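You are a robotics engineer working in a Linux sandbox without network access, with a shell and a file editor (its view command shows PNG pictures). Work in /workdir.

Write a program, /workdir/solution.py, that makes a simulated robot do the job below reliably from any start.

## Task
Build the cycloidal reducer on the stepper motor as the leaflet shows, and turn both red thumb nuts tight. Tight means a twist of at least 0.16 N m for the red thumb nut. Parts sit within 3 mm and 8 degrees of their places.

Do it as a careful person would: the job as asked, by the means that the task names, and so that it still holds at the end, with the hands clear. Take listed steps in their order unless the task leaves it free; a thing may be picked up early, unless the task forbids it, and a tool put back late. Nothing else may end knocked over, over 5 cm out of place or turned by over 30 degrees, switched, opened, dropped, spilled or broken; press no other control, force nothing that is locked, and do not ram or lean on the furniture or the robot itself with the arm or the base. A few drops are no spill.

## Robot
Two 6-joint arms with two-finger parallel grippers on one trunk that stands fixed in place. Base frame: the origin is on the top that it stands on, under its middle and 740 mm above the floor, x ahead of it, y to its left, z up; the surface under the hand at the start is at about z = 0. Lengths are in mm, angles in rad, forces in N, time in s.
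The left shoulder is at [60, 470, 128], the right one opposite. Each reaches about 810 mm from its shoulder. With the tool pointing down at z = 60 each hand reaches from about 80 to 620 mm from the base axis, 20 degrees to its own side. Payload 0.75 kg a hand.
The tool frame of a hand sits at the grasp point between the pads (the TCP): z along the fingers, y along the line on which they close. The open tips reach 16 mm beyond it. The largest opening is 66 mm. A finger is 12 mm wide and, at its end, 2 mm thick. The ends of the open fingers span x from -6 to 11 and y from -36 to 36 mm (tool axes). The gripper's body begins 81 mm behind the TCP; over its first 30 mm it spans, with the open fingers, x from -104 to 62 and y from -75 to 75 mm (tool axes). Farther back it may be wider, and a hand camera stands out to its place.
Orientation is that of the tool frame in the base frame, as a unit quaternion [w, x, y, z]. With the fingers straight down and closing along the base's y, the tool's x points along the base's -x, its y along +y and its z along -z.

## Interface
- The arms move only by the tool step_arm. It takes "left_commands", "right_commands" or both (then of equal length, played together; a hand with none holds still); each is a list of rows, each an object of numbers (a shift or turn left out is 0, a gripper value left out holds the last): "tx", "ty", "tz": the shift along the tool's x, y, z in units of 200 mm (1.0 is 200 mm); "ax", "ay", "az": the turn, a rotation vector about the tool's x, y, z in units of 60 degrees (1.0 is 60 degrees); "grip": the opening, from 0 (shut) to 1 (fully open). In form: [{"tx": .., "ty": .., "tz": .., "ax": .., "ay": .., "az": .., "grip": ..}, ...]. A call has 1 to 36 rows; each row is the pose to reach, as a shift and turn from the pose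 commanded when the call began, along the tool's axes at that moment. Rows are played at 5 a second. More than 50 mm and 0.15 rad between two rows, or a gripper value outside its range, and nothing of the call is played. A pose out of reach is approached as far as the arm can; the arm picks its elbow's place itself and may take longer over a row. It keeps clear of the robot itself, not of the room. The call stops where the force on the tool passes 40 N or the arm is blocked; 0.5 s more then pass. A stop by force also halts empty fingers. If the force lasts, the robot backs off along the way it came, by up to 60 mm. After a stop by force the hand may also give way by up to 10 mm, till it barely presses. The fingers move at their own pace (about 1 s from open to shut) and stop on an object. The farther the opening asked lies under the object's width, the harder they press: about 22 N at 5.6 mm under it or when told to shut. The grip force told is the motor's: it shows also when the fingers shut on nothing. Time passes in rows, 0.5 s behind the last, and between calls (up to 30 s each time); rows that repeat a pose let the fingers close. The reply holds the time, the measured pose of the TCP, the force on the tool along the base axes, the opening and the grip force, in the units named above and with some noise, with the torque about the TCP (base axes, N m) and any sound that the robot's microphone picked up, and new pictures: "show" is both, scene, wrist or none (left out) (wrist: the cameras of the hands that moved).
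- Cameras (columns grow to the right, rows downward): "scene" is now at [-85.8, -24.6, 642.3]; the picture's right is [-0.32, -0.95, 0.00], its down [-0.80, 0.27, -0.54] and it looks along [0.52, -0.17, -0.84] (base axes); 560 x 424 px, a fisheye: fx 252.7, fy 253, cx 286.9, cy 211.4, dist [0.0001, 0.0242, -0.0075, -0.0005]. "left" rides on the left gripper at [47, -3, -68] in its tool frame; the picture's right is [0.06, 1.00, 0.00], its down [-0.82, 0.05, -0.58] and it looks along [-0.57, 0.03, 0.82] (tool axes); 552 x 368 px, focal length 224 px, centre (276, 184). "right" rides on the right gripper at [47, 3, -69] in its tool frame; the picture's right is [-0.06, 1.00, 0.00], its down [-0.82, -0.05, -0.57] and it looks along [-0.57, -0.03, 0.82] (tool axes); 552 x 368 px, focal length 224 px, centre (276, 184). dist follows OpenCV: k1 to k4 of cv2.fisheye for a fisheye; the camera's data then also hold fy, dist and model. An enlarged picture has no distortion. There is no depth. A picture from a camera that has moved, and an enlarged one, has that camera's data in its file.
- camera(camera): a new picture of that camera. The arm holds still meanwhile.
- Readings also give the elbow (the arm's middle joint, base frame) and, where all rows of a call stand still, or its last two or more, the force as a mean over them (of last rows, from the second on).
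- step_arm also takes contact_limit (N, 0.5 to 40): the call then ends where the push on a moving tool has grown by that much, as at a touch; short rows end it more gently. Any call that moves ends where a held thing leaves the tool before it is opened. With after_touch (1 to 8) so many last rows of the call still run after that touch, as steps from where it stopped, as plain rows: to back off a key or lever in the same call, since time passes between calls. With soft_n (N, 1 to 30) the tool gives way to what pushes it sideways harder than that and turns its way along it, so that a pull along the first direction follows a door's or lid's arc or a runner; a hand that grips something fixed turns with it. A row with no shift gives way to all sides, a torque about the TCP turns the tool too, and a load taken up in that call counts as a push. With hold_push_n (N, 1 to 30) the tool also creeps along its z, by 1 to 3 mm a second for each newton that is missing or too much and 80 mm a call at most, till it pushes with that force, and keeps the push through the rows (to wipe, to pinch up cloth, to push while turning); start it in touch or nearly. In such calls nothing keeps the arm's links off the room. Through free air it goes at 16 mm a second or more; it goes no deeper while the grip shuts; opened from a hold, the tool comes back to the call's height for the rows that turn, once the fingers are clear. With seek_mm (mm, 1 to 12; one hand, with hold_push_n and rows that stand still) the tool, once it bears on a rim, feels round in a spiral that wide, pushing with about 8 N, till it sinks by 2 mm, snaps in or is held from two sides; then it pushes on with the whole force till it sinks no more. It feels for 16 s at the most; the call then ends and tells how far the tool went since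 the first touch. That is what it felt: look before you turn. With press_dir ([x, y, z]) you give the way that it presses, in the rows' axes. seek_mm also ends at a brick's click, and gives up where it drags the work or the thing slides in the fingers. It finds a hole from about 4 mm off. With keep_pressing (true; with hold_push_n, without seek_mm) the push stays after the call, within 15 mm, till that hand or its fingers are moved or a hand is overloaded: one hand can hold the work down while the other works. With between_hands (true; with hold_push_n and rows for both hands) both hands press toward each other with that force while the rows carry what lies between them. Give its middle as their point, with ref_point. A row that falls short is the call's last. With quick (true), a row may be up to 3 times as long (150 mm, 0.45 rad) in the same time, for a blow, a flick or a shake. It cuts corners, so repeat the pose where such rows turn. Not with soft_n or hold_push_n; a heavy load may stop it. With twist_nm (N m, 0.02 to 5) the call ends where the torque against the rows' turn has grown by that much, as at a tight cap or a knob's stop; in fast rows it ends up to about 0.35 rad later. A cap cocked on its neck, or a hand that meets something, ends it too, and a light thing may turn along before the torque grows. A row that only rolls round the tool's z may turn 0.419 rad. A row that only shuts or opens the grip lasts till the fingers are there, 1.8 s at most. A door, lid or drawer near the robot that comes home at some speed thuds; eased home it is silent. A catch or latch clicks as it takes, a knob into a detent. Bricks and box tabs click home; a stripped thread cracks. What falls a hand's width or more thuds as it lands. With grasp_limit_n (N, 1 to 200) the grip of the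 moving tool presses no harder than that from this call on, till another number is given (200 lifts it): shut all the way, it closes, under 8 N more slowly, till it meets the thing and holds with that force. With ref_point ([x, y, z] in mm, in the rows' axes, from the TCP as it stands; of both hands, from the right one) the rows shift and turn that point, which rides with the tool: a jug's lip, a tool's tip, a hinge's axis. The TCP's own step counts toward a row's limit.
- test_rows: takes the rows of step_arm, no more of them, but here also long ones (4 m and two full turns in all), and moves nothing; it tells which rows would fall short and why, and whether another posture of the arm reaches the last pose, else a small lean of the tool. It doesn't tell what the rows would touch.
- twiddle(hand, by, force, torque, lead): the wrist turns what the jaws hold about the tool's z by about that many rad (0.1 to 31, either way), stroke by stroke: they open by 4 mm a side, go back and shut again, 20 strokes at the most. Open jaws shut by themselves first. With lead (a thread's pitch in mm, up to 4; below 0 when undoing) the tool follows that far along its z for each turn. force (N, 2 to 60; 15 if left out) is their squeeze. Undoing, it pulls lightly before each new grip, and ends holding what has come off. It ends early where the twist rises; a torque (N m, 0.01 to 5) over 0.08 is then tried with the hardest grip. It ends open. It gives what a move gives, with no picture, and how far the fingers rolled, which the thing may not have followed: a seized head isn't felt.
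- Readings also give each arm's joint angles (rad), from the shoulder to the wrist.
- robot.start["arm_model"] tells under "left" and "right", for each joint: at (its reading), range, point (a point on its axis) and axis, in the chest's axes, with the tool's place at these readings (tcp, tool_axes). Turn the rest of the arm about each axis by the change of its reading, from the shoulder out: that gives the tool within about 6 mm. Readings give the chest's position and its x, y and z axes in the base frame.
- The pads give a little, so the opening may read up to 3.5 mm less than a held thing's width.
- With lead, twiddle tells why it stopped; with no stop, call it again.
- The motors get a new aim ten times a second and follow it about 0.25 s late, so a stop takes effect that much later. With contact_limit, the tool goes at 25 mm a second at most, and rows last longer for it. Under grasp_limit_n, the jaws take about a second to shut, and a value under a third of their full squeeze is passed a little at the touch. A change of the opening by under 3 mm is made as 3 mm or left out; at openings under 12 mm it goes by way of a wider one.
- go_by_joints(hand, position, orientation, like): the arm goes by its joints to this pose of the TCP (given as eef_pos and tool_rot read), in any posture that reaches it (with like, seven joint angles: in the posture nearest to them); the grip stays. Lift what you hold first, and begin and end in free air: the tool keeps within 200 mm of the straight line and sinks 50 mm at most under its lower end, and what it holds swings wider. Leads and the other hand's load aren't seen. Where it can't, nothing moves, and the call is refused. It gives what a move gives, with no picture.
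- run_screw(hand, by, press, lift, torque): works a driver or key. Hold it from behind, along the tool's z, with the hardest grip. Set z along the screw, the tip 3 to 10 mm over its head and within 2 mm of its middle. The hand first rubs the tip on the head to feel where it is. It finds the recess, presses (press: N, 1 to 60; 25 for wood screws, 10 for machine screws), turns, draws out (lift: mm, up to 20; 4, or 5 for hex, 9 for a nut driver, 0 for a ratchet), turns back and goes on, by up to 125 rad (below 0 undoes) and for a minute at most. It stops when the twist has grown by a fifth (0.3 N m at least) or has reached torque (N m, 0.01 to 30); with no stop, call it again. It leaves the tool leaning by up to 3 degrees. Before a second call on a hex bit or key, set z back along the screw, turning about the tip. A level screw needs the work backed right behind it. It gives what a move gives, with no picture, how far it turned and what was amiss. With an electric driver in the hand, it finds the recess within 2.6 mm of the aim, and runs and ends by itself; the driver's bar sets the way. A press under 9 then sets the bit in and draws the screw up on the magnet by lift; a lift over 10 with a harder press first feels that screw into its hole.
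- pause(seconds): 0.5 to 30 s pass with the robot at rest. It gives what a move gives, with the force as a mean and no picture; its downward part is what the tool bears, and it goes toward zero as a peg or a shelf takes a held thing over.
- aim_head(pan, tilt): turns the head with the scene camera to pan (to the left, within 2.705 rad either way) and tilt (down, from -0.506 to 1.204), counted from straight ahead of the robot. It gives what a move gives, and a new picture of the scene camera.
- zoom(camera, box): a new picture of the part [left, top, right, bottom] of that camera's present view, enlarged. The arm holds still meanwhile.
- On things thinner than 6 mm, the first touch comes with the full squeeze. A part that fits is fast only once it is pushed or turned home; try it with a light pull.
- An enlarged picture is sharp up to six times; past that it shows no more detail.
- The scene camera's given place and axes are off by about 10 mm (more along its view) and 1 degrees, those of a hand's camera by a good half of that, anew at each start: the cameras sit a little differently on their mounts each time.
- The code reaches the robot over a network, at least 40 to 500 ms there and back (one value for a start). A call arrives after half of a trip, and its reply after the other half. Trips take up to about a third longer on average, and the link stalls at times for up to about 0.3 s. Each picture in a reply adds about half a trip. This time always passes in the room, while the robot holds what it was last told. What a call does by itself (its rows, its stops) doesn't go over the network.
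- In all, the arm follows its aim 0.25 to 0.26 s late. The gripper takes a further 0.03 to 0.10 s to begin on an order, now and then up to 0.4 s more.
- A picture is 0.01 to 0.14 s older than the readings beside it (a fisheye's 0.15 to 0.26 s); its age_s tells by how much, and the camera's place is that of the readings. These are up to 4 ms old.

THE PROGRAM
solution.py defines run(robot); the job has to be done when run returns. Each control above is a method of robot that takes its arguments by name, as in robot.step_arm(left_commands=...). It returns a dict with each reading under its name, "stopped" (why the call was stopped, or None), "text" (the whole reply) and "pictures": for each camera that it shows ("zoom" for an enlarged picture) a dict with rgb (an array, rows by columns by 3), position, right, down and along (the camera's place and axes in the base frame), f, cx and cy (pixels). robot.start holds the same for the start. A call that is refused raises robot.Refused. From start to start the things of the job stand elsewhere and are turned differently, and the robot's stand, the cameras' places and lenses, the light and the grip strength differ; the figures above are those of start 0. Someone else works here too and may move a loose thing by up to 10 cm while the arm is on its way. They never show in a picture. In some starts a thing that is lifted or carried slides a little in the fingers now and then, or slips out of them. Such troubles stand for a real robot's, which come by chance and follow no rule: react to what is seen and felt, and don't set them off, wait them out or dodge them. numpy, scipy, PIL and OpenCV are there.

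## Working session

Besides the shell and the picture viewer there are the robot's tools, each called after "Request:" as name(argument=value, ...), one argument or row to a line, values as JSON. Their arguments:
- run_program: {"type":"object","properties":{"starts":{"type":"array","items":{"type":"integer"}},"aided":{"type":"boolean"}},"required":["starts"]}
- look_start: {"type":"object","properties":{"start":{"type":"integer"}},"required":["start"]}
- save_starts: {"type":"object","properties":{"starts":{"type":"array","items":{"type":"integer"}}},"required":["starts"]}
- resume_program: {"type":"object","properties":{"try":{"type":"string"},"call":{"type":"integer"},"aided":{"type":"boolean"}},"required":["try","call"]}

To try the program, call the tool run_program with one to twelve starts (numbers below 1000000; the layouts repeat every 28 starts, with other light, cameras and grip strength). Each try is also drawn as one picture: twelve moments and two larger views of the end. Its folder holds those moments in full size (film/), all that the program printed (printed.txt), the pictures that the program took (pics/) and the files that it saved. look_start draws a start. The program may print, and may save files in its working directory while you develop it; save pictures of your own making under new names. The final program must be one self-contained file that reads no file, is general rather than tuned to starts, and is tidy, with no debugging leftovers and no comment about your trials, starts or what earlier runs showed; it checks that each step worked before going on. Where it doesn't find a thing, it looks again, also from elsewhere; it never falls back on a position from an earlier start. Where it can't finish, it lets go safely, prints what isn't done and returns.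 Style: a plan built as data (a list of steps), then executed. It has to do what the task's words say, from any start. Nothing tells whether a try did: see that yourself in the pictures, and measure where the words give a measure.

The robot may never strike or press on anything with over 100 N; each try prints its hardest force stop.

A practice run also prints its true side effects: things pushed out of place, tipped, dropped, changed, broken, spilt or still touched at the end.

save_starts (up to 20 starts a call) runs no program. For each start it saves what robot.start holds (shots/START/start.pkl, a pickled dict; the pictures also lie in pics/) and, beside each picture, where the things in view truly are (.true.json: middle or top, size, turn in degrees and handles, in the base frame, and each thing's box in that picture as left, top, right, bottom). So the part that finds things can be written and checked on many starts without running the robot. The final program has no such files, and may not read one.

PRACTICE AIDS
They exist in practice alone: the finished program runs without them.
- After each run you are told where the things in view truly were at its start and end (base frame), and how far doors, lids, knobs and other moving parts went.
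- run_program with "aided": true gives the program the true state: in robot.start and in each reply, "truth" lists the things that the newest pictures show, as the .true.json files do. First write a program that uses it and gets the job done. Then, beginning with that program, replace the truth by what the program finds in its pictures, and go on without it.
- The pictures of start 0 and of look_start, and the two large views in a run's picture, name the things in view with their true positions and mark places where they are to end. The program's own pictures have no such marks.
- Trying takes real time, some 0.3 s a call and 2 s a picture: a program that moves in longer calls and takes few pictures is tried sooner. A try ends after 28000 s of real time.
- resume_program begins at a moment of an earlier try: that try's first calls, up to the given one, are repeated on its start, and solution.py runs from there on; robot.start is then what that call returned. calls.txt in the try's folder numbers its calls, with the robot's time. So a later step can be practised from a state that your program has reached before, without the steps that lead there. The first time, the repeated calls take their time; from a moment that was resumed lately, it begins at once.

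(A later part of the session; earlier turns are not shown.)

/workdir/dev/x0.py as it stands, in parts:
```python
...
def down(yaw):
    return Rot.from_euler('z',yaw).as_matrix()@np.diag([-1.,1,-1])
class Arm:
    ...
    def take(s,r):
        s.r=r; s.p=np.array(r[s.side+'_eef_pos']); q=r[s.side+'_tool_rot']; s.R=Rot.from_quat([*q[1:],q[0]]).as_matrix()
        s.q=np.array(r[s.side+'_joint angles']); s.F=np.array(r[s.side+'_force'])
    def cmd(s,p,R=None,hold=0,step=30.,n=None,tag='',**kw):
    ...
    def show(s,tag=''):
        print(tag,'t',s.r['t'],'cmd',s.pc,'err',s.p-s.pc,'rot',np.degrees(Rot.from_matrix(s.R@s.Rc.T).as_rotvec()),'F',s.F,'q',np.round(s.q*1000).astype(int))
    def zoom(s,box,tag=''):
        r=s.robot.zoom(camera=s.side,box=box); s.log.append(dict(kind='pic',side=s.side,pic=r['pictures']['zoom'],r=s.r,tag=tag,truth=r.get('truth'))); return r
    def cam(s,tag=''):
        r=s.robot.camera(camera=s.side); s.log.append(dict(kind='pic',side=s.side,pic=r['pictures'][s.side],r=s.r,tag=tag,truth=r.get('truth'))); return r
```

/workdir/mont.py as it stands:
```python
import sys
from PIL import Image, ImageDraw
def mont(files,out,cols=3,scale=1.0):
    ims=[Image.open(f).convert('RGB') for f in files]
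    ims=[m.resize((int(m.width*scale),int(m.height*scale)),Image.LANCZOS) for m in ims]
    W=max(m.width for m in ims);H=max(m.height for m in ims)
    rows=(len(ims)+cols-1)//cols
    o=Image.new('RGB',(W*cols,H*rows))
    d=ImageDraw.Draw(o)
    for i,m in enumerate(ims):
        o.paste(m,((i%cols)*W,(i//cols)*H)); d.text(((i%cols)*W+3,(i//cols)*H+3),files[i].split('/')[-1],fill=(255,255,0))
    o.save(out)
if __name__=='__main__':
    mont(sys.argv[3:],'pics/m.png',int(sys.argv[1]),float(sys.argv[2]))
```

View /workdir/pics/m.png

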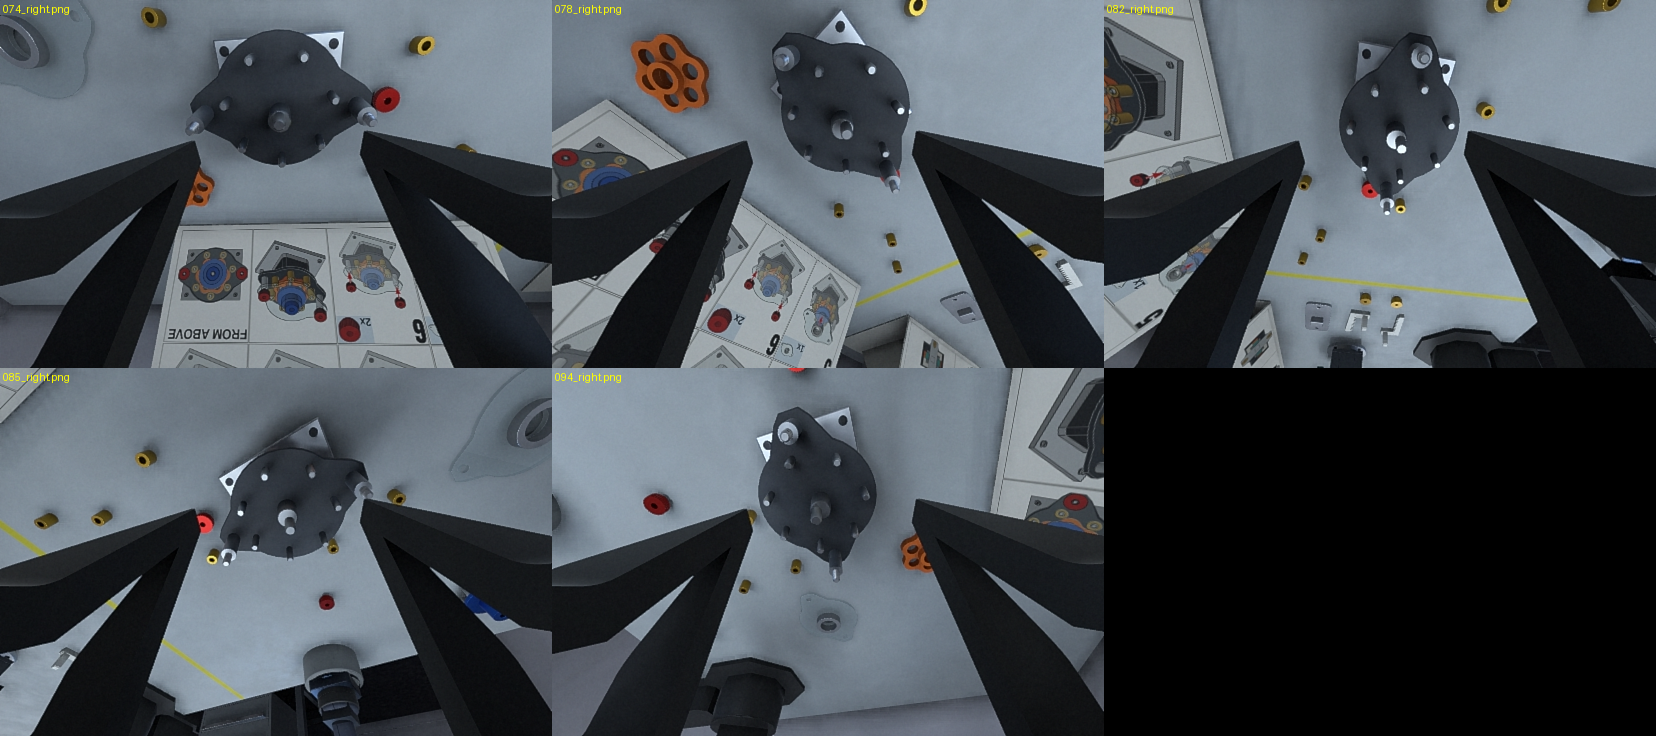

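```bash
cd /workdir; cat > dev/kin.py <<'E'
import numpy as np
from scipy.spatial.transform import Rotation as Rot
J6=[0,1,3,4,5,6]
class Kin:
    def __init__(s,start,side):
        m=start['arm_model'][side]; c=np.array([0,0,128.])
        s.at=np.array(m['at'])[J6]; s.pt=np.array(m['point'])[J6]+c; ax=np.array(m['axis'])[J6]; s.ax=ax/np.linalg.norm(ax,axis=1)[:,None]
        s.p0=np.array(m['tcp'])+c; s.R0=Rot.from_matrix(np.array(m['tool_axes']).T).as_matrix(); s.rng=np.array(m['range'])[J6]
    def fk(s,q):
        R=np.eye(3);t=np.zeros(3);A=[];P=[]
        for a,p,d in zip(s.ax,s.pt,q-s.at):
            A.append(R@a);P.append(R@p+t); r=Rot.from_rotvec(a*d).as_matrix(); t=t+R@(p-r@p); R=R@r
        p=R@s.p0+t; A=np.array(A)
        return p,R@s.R0,np.vstack([np.cross(A,p-np.array(P)).T,A.T])
    def ik(s,p,R,q):
        q=np.array(q,float)
        for i in range(40):
            a,B,J=s.fk(q); e=np.r_[p-a,Rot.from_matrix(R@B.T).as_rotvec()]
            d=np.linalg.solve(J,e); q+=d*min(1,.3/max(1e-9,abs(d).max()))
            if abs(d).max()<1e-7: break
        return q
E
python3 -c "
import pickle,sys; sys.path.insert(0,'dev')
from kin import *
np.set_printoptions(precision=2,suppress=True,linewidth=200)
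st=pickle.load(open('shots/5/start.pkl','rb')); k=Kin(st,'right')
L=pickle.load(open('runs/003_start5/log.pkl','rb'))
for i,e in enumerate(L):
    if e['kind']!='step': continue
    r=e['r']; q=np.array(r['right_joint angles'])[J6]; p,R,J=k.fk(q)
    qc=k.ik(e['pc'],e['Rc'],q)
    if i%2==0 or i>60: print(i,p-np.array(r['right_eef_pos']),'e',np.round((qc-q)*1000,1),'q',np.round(q*1000), 'tau',np.round(J.T@np.r_[np.array(r['right_force'])/1000,r['right_wrist_torque']],2))
"
```

```text
0 [-0.04  0.08  0.2 ] e [ 4.9  4.2 -7.8  2.7 -8.5  4.3] q [ 960.  407. 1199.   -2. 1548.  960.] tau [-0.19  1.5   3.67 -0.17  2.39 -0.09]
2 [ 0.31  0.34 -0.28] e [ 3.2  1.5 -6.3  2.7 -5.2  2.5] q [ 960.  412. 1194.   -2. 1546.  960.] tau [-0.08  1.46  3.6  -0.13  2.32 -0.07]
4 [0.32 0.17 0.24] e [-0.2  0.9 -2.4  2.7 -4.6 -0.9] q [ 960.  417. 1183.   -2. 1548.  960.] tau [0.42 1.01 3.13 0.14 2.08 0.  ]
6 [ 0.03 -0.05  0.25] e [-3.7  0.5  0.4  0.7 -6.9 -4.3] q [ 960.  422. 1173.    0. 1553.  960.] tau [ 0.04  1.42  3.43 -0.02  2.09  0.06]
8 [-0.17 -0.25  0.15] e [-0.2 -4.1  7.6  0.7 -9.6 -0.9] q [ 960.  422. 1173.    0. 1553.  960.] tau [ 0.2  -0.34 -0.33  0.05 -0.02  0.02]
10 [-0.12  0.05  0.55] e [ 3.2 -8.5 14.7  0.7 -9.2  2.5] q [ 960.  422. 1173.    0. 1550.  960.] tau [ 0.04 -1.01 -1.81 -0.08 -0.97 -0.06]
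12 [-0.24 -0.14  0.56] e [  6.7 -13.   12.7   0.7  -7.8   4. ] q [ 960.  422. 1182.    0. 1546.  962.] tau [-0.22 -0.58 -2.47 -0.15 -1.72 -0.1 ]
14 [-0.13  0.11  0.56] e [  7.1 -17.4  18.7   0.7 -10.3   6.5] q [ 963.  422. 1183.    0. 1546.  963.] tau [ 0.   -0.74 -2.47 -0.14 -1.64 -0.13]
16 [ 0.23 -0.14  0.18] e [  8.6 -21.7  14.5   0.7  -7.8   6. ] q [ 965.  422. 1194.    0. 1541.  967.] tau [ 0.14 -0.46 -2.69  0.02 -1.98 -0.11]
18 [-0.21 -0.08 -0.04] e [  3.1 -16.4   5.7   0.7  -5.3   0.5] q [ 967.  421. 1196.    0. 1541.  969.] tau [-0.47  0.89 -0.13 -0.29 -0.66 -0.07]
20 [-0.11 -0.18 -0.24] e [ -0.3 -12.   -1.3   0.7  -2.8  -3. ] q [ 967.  421. 1196.    0. 1541.  969.] tau [0.35 1.02 0.83 0.1  0.13 0.  ]
22 [-0.13 -0.08 -0.25] e [-0.9 -6.6 -2.8  0.7 -4.6 -3.5] q [ 967.  421. 1189.    0. 1546.  969.] tau [0.38 1.34 2.69 0.16 1.49 0.05]
24 [-0.12  0.2   0.14] e [ 1.5 -0.1 -6.1  0.7 -2.8 -1.1] q [ 967.  421. 1182.    0. 1548.  969.] tau [-0.45  1.38  3.4  -0.25  2.1  -0.03]
26 [ 0.26  0.37 -0.16] e [ 3.9  1.4 -3.5  0.7 -4.   1.2] q [ 967.  426. 1169.    0. 1553.  969.] tau [ 0.11  1.33  3.6   0.    2.31 -0.05]
28 [ 0.16  0.17 -0.16] e [ 1.5 -5.1  6.9  0.7 -7.8 -1.1] q [ 967.  426. 1169.    0. 1553.  969.] tau [-0.35 -0.01  0.53 -0.21  0.51 -0.01]
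30 [0.2  0.17 0.24] e [ -0.9 -11.6  17.2   0.7  -8.6  -3.5] q [ 967.  426. 1169.    0. 1550.  969.] tau [ 0.05 -1.14 -2.03  0.01 -1.03  0.02]
32 [-0.13 -0.13 -0.15] e [ -3.3 -18.   20.3   0.7 -12.3  -3.9] q [ 967.  426. 1176.    0. 1550.  967.] tau [ 0.37 -0.94 -2.95  0.2  -1.95  0.1 ]
34 [-0.05  0.31 -0.24] e [ -5.7 -24.3  19.3   0.7  -9.   -4.4] q [ 967.  426. 1187.    0. 1543.  965.] tau [ 0.52 -0.02 -2.29  0.23 -1.93  0.07]
36 [ 0.42 -0.47 -0.39] e [ -4.1 -23.6  15.2   0.7  -8.6  -4.8] q [ 963.  419. 1201.    0. 1539.  963.] tau [ 0.24 -0.88 -3.63  0.11 -2.5   0.07]
38 [-0.16 -0.29 -0.04] e [ -0.7 -15.3   3.3   0.7  -4.    0.6] q [ 962.  417. 1203.    0. 1538.  960.] tau [ 0.06  0.51 -0.23  0.   -0.5  -0.01]
40 [-0.    0.24  0.46] e [ 1.7 -9.  -0.7  0.7 -5.3  3.1] q [ 962.  417. 1197.    0. 1543.  960.] tau [ 0.67  1.36  2.3   0.27  1.14 -0.04]
42 [-0.17 -0.21  0.16] e [ 2.9 -5.9 -3.9  0.7 -5.2  2.3] q [ 962.  417. 1192.    0. 1548.  962.] tau [ 0.39  1.56  2.81  0.12  1.46 -0.06]
44 [0.08 0.05 0.56] e [ 2.9 -6.1 -3.3  0.7 -5.7  2.3] q [ 962.  417. 1185.    0. 1555.  962.] tau [ 0.05  1.18  2.72 -0.01  1.59 -0.07]
46 [ 0.11 -0.4   0.26] e [ 2.9 -6.2 -2.7  0.7 -6.1  2.3] q [ 962.  417. 1178.    0. 1562.  962.] tau [ 0.3   1.18  2.5   0.1   1.43 -0.06]
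48 [0.19 0.13 0.74] e [ 2.9 -6.1  5.7  0.7 -9.7  2.3] q [ 962.  417. 1176.    0. 1559.  962.] tau [-0.36  0.43  0.87 -0.21  0.59 -0.08]
50 [0.37 0.21 0.53] e [  2.9  -5.9  12.1   0.7 -10.2   2.3] q [ 962.  417. 1176.    0. 1553.  962.] tau [-0.23 -0.17  0.03 -0.12  0.21 -0.08]
52 [-0.05  0.19  0.63] e [ 1.9 -5.6 16.4  0.7 -9.7  2.3] q [ 963.  417. 1178.    0. 1546.  962.] tau [ 0.14 -1.21 -1.98  0.05 -0.99 -0.05]
54 [-0.34  0.18  0.13] e [ 1.9 -5.3 10.6  0.7 -6.2  2.3] q [ 963.  417. 1190.    0. 1536.  962.] tau [-0.26 -0.89 -2.05 -0.13 -1.2   0.02]
56 [-0.42 -0.02  0.14] e [ 1.9 -5.   9.7  0.7 -7.7  2.3] q [ 963.  417. 1197.    0. 1531.  962.] tau [-0.12 -0.98 -2.25 -0.04 -1.29 -0.01]
58 [-0.06  0.19  0.44] e [ 1.9 -5.3  3.6  0.7 -4.2  2.3] q [ 963.  417. 1197.    0. 1534.  962.] tau [ 0.07  0.39  0.75 -0.02  0.39 -0.05]
60 [0.09 0.04 0.45] e [ 1.9 -5.6 -1.6  0.7 -2.7  2.3] q [ 963.  417. 1196.    0. 1539.  962.] tau [ 0.21  1.01  2.24  0.09  1.28 -0.03]
61 [-0.07 -0.31  0.26] e [ 1.9 -5.8 -4.8  0.7 -3.5  2.3] q [ 963.  417. 1196.    0. 1543.  962.] tau [-0.28  1.51  2.47 -0.17  1.19 -0.07]
62 [-0.06  0.05 -0.15] e [  5.5 -22.4  12.3   0.7  -6.9   5.8] q [ 977.  412. 1213.    0. 1534.  976.] tau [-0.17 -0.35 -3.14 -0.13 -2.36 -0.08]
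65 [-0.22  0.2  -0.48] e [ -6.3 -24.1  17.7   2.1 -12.2  -9.9] q [ 948.  374. 1269.   -2. 1518.   51.] tau [ 0.51 -0.84 -3.33  0.26 -2.28  0.09]
68 [-0.44  0.24  0.35] e [ -8.8   1.6  -2.3   2.5  -5.2 -13.4] q [ 908.  382. 1237.   -3. 1529. -888.] tau [0.58 0.81 2.94 0.35 1.92 0.07]
71 [-0.31  0.03 -0.48] e [-4.5  1.3 -5.8  2.3 -0.1 -6.1] q [  894.   466.  1107.    -3.  1573. -1805.] tau [0.08 1.33 3.42 0.01 2.24 0.08]
74 [0.27 0.03 0.12] e [ -2.7  -7.1  11.4   0.  -12.9   7.7] q [ 892.  475. 1089.    0. 1587. -119.] tau [-0.1   0.28  0.79 -0.15  0.58 -0.07]
75 [0.05 0.28 0.22] e [ 5.6  0.2 -0.6  2.8 -5.3  7.9] q [ 983.  475. 1089.   -2. 1583. 1880.] tau [-0.    0.6   2.66 -0.08  1.96 -0.07]
78 [ 0.2  -0.22 -0.77] e [-6.1  1.9 -3.4  2.3 -3.6  7.2] q [ 965.  543.  976.   -2. 1627. 2751.] tau [ 0.51  1.45  3.8   0.24  2.76 -0.08]
```

```bash
cd /workdir; cat dev/x0.py dev/kin.py > solution.py; cat >> solution.py <<'E'
CAMP=np.array([47,3,-69.])
def view(P,az,tilt,D):
    R=down(az)@Rot.from_euler('y',-np.radians(tilt)).as_matrix()
    al=R@np.array([-.57,-.03,.82]); c=np.array(P)-al*D
    return c-R@CAMP,R
def run(robot):
    log=[]; a=Arm(robot,'right',log); k=Kin(robot.start,'right')
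    def look(P,az,tilt,D,w,tag):
        p,R=view(P,az,tilt,D)
        q=k.ik(p,R,a.q[J6]); print(tag,p,q)
        a.cmd([a.pc[0],a.pc[1],max(a.pc[2],170)]); a.cmd([p[0],p[1],max(p[2],170)],R); a.cmd(p,R); a.cmd(p+(p-a.p)*.5,R); a.show(tag)
        a.cam(tag); a.zoom([276-w*1.5,184-w,276+w*1.5,184+w],tag)
    a.grip=1
    M=[345,-80,80]
    for az,t,D in ((0,0,150),(0.9,-15,150),(1.6,0,150),(-0.9,-15,150),(0.9,30,170),(0.6,45,170),(1.3,45,170)):
        look(M,az,t,D,90,'motor')
    for az,t,D in ((0.9,-20,125),(0.5,0,130),(0.9,40,125)):
        look([434,-202,10],az,t,D,75,'disc')
    for az,t,D in ((0.6,-20,150),(0.0,0,150),(0.6,35,140)):
        look([277,-299,5],az,t,D,100,'cover')
    for az,t,D in ((1.2,-20,120),(1.2,0,125),(1.2,35,120)):
        look([154,-55,7],az,t,D,45,'nut')
    for az,t,D in ((0.9,-20,120),(0.9,0,125)):
        look([268,-178,8],az,t,D,40,'roller')
    for az,t,D in ((1.5,-20,150),(0.5,0,150),(0.0,30,150),(3.0,35,150)):
        look([68,-251,25],az,t,D,70,'flange')
    a.cmd([a.pc[0],a.pc[1],200]); a.cmd([300,-150,200],down(0.9))
    band=np.array([6,13,12.5,3,4.5,7])*1e-3; bias=np.array([0,-11,7,0,-7,0])*1e-3
    rng=np.random.default_rng(0)
    for n,a0,a1 in ((10,1.6,.8),(16,2.0,.8),(16,1.4,.6),(24,1.6,.8)):
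      for rep in range(2):
        p=np.array([340,-80,160.])+rng.normal(size=3)*3; R=down(0.9)
        qt=k.ik(p,R,a.q[J6]); errs=[]
        for it in range(3):
            rows=[]
            for i in range(n+1):
                A=(a0+(a1-a0)*i/(n-1))*(-1)**i if i<n else 0
                pp,RR,_=k.fk(qt+bias+A*band)
                d=a.Rc.T@(pp-a.pc); w=Rot.from_matrix(a.Rc.T@RR).as_rotvec()
                rows.append(dict(zip(('tx','ty','tz','ax','ay','az'),map(float,[*(d/200),*(w/(np.pi/3))]))))
            if it==0 and np.linalg.norm(p-a.pc)>20:
                a.cmd(p,R); continue
            r=robot.step_arm(right_commands=rows); a.take(r); a.pc,a.Rc=pp,RR
            print('dither',n,a0,a1,'err',a.p-p,'dq',np.round((a.q[J6]-qt)*1000,1))
    pickle.dump(log,open('log.pkl','wb'))
E
```

```text
(no output)
```

Request:
run_program(
  starts=[5],
)

```text
start 5: the program ran to its end; ended at 256 s after 158 calls; force stops 0; side effects: none; picture: runs/004_start5/film.png
truly, at the start (base frame, mm): roller middle [268.0, -178.0, 8.0], turned -112.0 degrees; roller middle [429.0, 174.0, 8.0], turned -10.0 degrees; roller middle [300.0, 38.0, 8.0], turned -126.0 degrees; roller middle [242.0, -97.0, 8.0], turned 118.0 degrees; roller middle [402.0, 115.0, 8.0], turned -161.0 degrees; lobed disc middle [434.0, -202.0, 10.0], turned -179.0 degrees; output flange middle [68.0, -251.0, 24.0], turned -153.0 degrees; cover middle [277.0, -299.0, 8.0], turned -74.0 degrees; red thumb nut middle [342.0, 19.0, 7.0], turned -47.0 degrees; red thumb nut middle [154.0, -55.0, 7.0], turned -171.0 degrees; leaflet middle [593.0, 540.0, 133.0], turned -90.0 degrees; cover plate middle [405.0, 375.0, 9.0], turned -2.0 degrees; toothed rack middle [320.0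, 376.0, 16.0], turned 86.0 degrees; toothed rack middle [244.0, 375.0, 16.0], turned -87.0 degrees; brass thumb nut middle [315.0, 275.0, 7.0], turned 90.0 degrees; brass thumb nut middle [255.0, 275.0, 7.0], turned 90.0 degrees
truly, at the end (base frame, mm): roller middle [186.0, -192.0, 8.0], turned -119.0 degrees; roller middle [268.0, -178.0, 8.0], turned -112.0 degrees; roller middle [429.0, 174.0, 8.0], turned -10.0 degrees; roller middle [300.0, 38.0, 8.0], turned -126.0 degrees; roller middle [242.0, -97.0, 8.0], turned 118.0 degrees; roller middle [402.0, 115.0, 8.0], turned -161.0 degrees; lobed disc middle [434.0, -202.0, 10.0], turned -179.0 degrees; output flange middle [68.0, -251.0, 24.0], turned -153.0 degrees; cover middle [277.0, -299.0, 8.0], turned -74.0 degrees; red thumb nut middle [342.0, 19.0, 7.0], turned -47.0 degrees; red thumb nut middle [154.0, -55.0, 7.0], turned -171.0 degrees; leaflet middle [593.0, 540.0, 133.0], turned -90.0 degrees; cover plate middle [405.0, 375.0, 9.0], turned -2.0 degrees; toothed rack middle [320.0, 376.0, 16.0], turned 86.0 degrees; toothed rack middle [244.0, 375.0, 16.0], turned -87.0 degrees; brass thumb nut middle [315.0, 275.0, 7.0], turned 90.0 degrees
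ow 6 (right hand): the arm was blocked (upper arm on something outside); the commanded pose is now the measured one
STOP stopped in row 6 (right hand): the arm was blocked (upper arm on something outside); the commanded pose is now the measured one
dither 10 1.6 0.8 err [-217.48 -156.1   -34.02] dq [ 577.1 -999.8 1310.3 -335.1 -625.9  882.8]
dither 10 1.6 0.8 err [-217.38 -155.7   -33.72] dq [ 577.1 -999.8 1308.3 -339.1 -625.9  880.8]
dither 10 1.6 0.8 err [-216.91 -153.69  -32.38] dq [ 574.5 -998.  1299.4 -337.1 -627.8  878.2]
dither 10 1.6 0.8 err [-217.41 -154.09  -31.98] dq [  574.5 -1003.   1304.4  -335.1  -631.8   878.2]
dither 10 1.6 0.8 err [-216.11 -154.79  -32.68] dq [  569.5 -1003.   1304.4  -333.1  -631.8   873.2]
dither 16 2.0 0.8 err [-216.31 -156.64  -32.09] dq [  552.2 -1004.   1325.8  -330.1  -645.2   852.8]
dither 16 2.0 0.8 err [-216.81 -156.04  -30.99] dq [  549.2 -1007.   1323.8  -325.1  -649.2   850.8]
dither 16 2.0 0.8 err [-215.31 -157.64  -30.19] dq [  547.2 -1013.   1323.8  -330.1  -640.2   854.8]
dither 16 2.0 0.8 err [-215.9  -155.23  -33.42] dq [ 586.8 -992.1 1290.4 -346.1 -617.7  903.5]
dither 16 2.0 0.8 err [-216.1  -154.33  -34.92] dq [ 592.8 -981.1 1290.4 -354.1 -618.7  913.5]
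dither 16 2.0 0.8 err [-215.8  -154.83  -34.52] dq [ 586.8 -986.1 1290.4 -349.1 -617.7  903.5]
dither 16 1.4 0.6 err [-214.52 -151.64  -34.36] dq [ 590.9 -963.8 1273.9 -358.1 -624.5  913.6]
dither 16 1.4 0.6 err [-215.92 -150.94  -32.86] dq [ 595.9 -968.8 1273.9 -358.1 -627.5  918.6]
dither 16 1.4 0.6 err [-214.82 -153.34  -35.16] dq [ 595.9 -963.8 1277.9 -361.1 -618.5  925.6]
dither 16 1.4 0.6 err [-216.3  -154.97  -35.15] dq [ 582.3 -985.6 1296.1 -344.1 -624.8  901.9]
dither 16 1.4 0.6 err [-217.5  -154.67  -34.45] dq [ 588.3 -989.6 1296.1 -344.1 -623.8  898.9]
dither 16 1.4 0.6 err [-215.6  -154.87  -34.35] dq [ 581.3 -989.6 1296.1 -346.1 -624.8  891.9]
dither 24 1.6 0.8 err [-216.73 -156.03  -32.61] dq [  567.3 -1000.4  1318.6  -340.1  -640.5   874. ]
dither 24 1.6 0.8 err [-215.63 -156.33  -30.31] dq [  560.3 -1008.4  1318.6  -337.1  -640.5   873. ]
dither 24 1.6 0.8 err [-215.43 -156.23  -31.51] dq [  560.3 -1003.4  1317.6  -337.1  -640.5   867. ]
dither 24 1.6 0.8 err [-216.8  -155.3   -31.75] dq [  560.4 -1014.5  1316.3  -330.1  -634.2   870. ]
dither 24 1.6 0.8 err [-216.4  -155.9   -31.95] dq [  562.4 -1014.5  1316.3  -335.1  -632.2   870. ]
dither 24 1.6 0.8 err [-216.1  -156.3   -30.05] dq [  557.4 -1024.5  1316.3  -328.1  -632.2   854. ]
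```

```bash
cd /workdir; d=$(ls -d runs/* | tail -1); grep -e dither -e STOP $d/printed.txt;  python3 mont.py 3 1 $(ls $d/pics/*zoom.png | head -9); cp pics/m.png pics/m1.png; python3 mont.py 3 1 $(ls $d/pics/*zoom.png | tail -n +10)
```

```text
STOP stopped in row 13 (right hand): the arm was blocked (upper arm on something outside); the commanded pose is now the measured one
STOP stopped in row 6 (right hand): the arm was blocked (upper arm on something outside); the commanded pose is now the measured one
STOP stopped in row 6 (right hand): the arm was blocked (upper arm on something outside); the commanded pose is now the measured one
dither 10 1.6 0.8 err [-217.48 -156.1   -34.02] dq [ 577.1 -999.8 1310.3 -335.1 -625.9  882.8]
dither 10 1.6 0.8 err [-217.38 -155.7   -33.72] dq [ 577.1 -999.8 1308.3 -339.1 -625.9  880.8]
dither 10 1.6 0.8 err [-216.91 -153.69  -32.38] dq [ 574.5 -998.  1299.4 -337.1 -627.8  878.2]
dither 10 1.6 0.8 err [-217.41 -154.09  -31.98] dq [  574.5 -1003.   1304.4  -335.1  -631.8   878.2]
dither 10 1.6 0.8 err [-216.11 -154.79  -32.68] dq [  569.5 -1003.   1304.4  -333.1  -631.8   873.2]
dither 16 2.0 0.8 err [-216.31 -156.64  -32.09] dq [  552.2 -1004.   1325.8  -330.1  -645.2   852.8]
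dither 16 2.0 0.8 err [-216.81 -156.04  -30.99] dq [  549.2 -1007.   1323.8  -325.1  -649.2   850.8]
dither 16 2.0 0.8 err [-215.31 -157.64  -30.19] dq [  547.2 -1013.   1323.8  -330.1  -640.2   854.8]
dither 16 2.0 0.8 err [-215.9  -155.23  -33.42] dq [ 586.8 -992.1 1290.4 -346.1 -617.7  903.5]
dither 16 2.0 0.8 err [-216.1  -154.33  -34.92] dq [ 592.8 -981.1 1290.4 -354.1 -618.7  913.5]
dither 16 2.0 0.8 err [-215.8  -154.83  -34.52] dq [ 586.8 -986.1 1290.4 -349.1 -617.7  903.5]
dither 16 1.4 0.6 err [-214.52 -151.64  -34.36] dq [ 590.9 -963.8 1273.9 -358.1 -624.5  913.6]
dither 16 1.4 0.6 err [-215.92 -150.94  -32.86] dq [ 595.9 -968.8 1273.9 -358.1 -627.5  918.6]
dither 16 1.4 0.6 err [-214.82 -153.34  -35.16] dq [ 595.9 -963.8 1277.9 -361.1 -618.5  925.6]
dither 16 1.4 0.6 err [-216.3  -154.97  -35.15] dq [ 582.3 -985.6 1296.1 -344.1 -624.8  901.9]
dither 16 1.4 0.6 err [-217.5  -154.67  -34.45] dq [ 588.3 -989.6 1296.1 -344.1 -623.8  898.9]
dither 16 1.4 0.6 err [-215.6  -154.87  -34.35] dq [ 581.3 -989.6 1296.1 -346.1 -624.8  891.9]
dither 24 1.6 0.8 err [-216.73 -156.03  -32.61] dq [  567.3 -1000.4  1318.6  -340.1  -640.5   874. ]
dither 24 1.6 0.8 err [-215.63 -156.33  -30.31] dq [  560.3 -1008.4  1318.6  -337.1  -640.5   873. ]
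dither 24 1.6 0.8 err [-215.43 -156.23  -31.51] dq [  560.3 -1003.4  1317.6  -337.1  -640.5   867. ]
dither 24 1.6 0.8 err [-216.8  -155.3   -31.75] dq [  560.4 -1014.5  1316.3  -330.1  -634.2   870. ]
dither 24 1.6 0.8 err [-216.4  -155.9   -31.95] dq [  562.4 -1014.5  1316.3  -335.1  -632.2   870. ]
dither 24 1.6 0.8 err [-216.1  -156.3   -30.05] dq [  557.4 -1024.5  1316.3  -328.1  -632.2   854. ]
```

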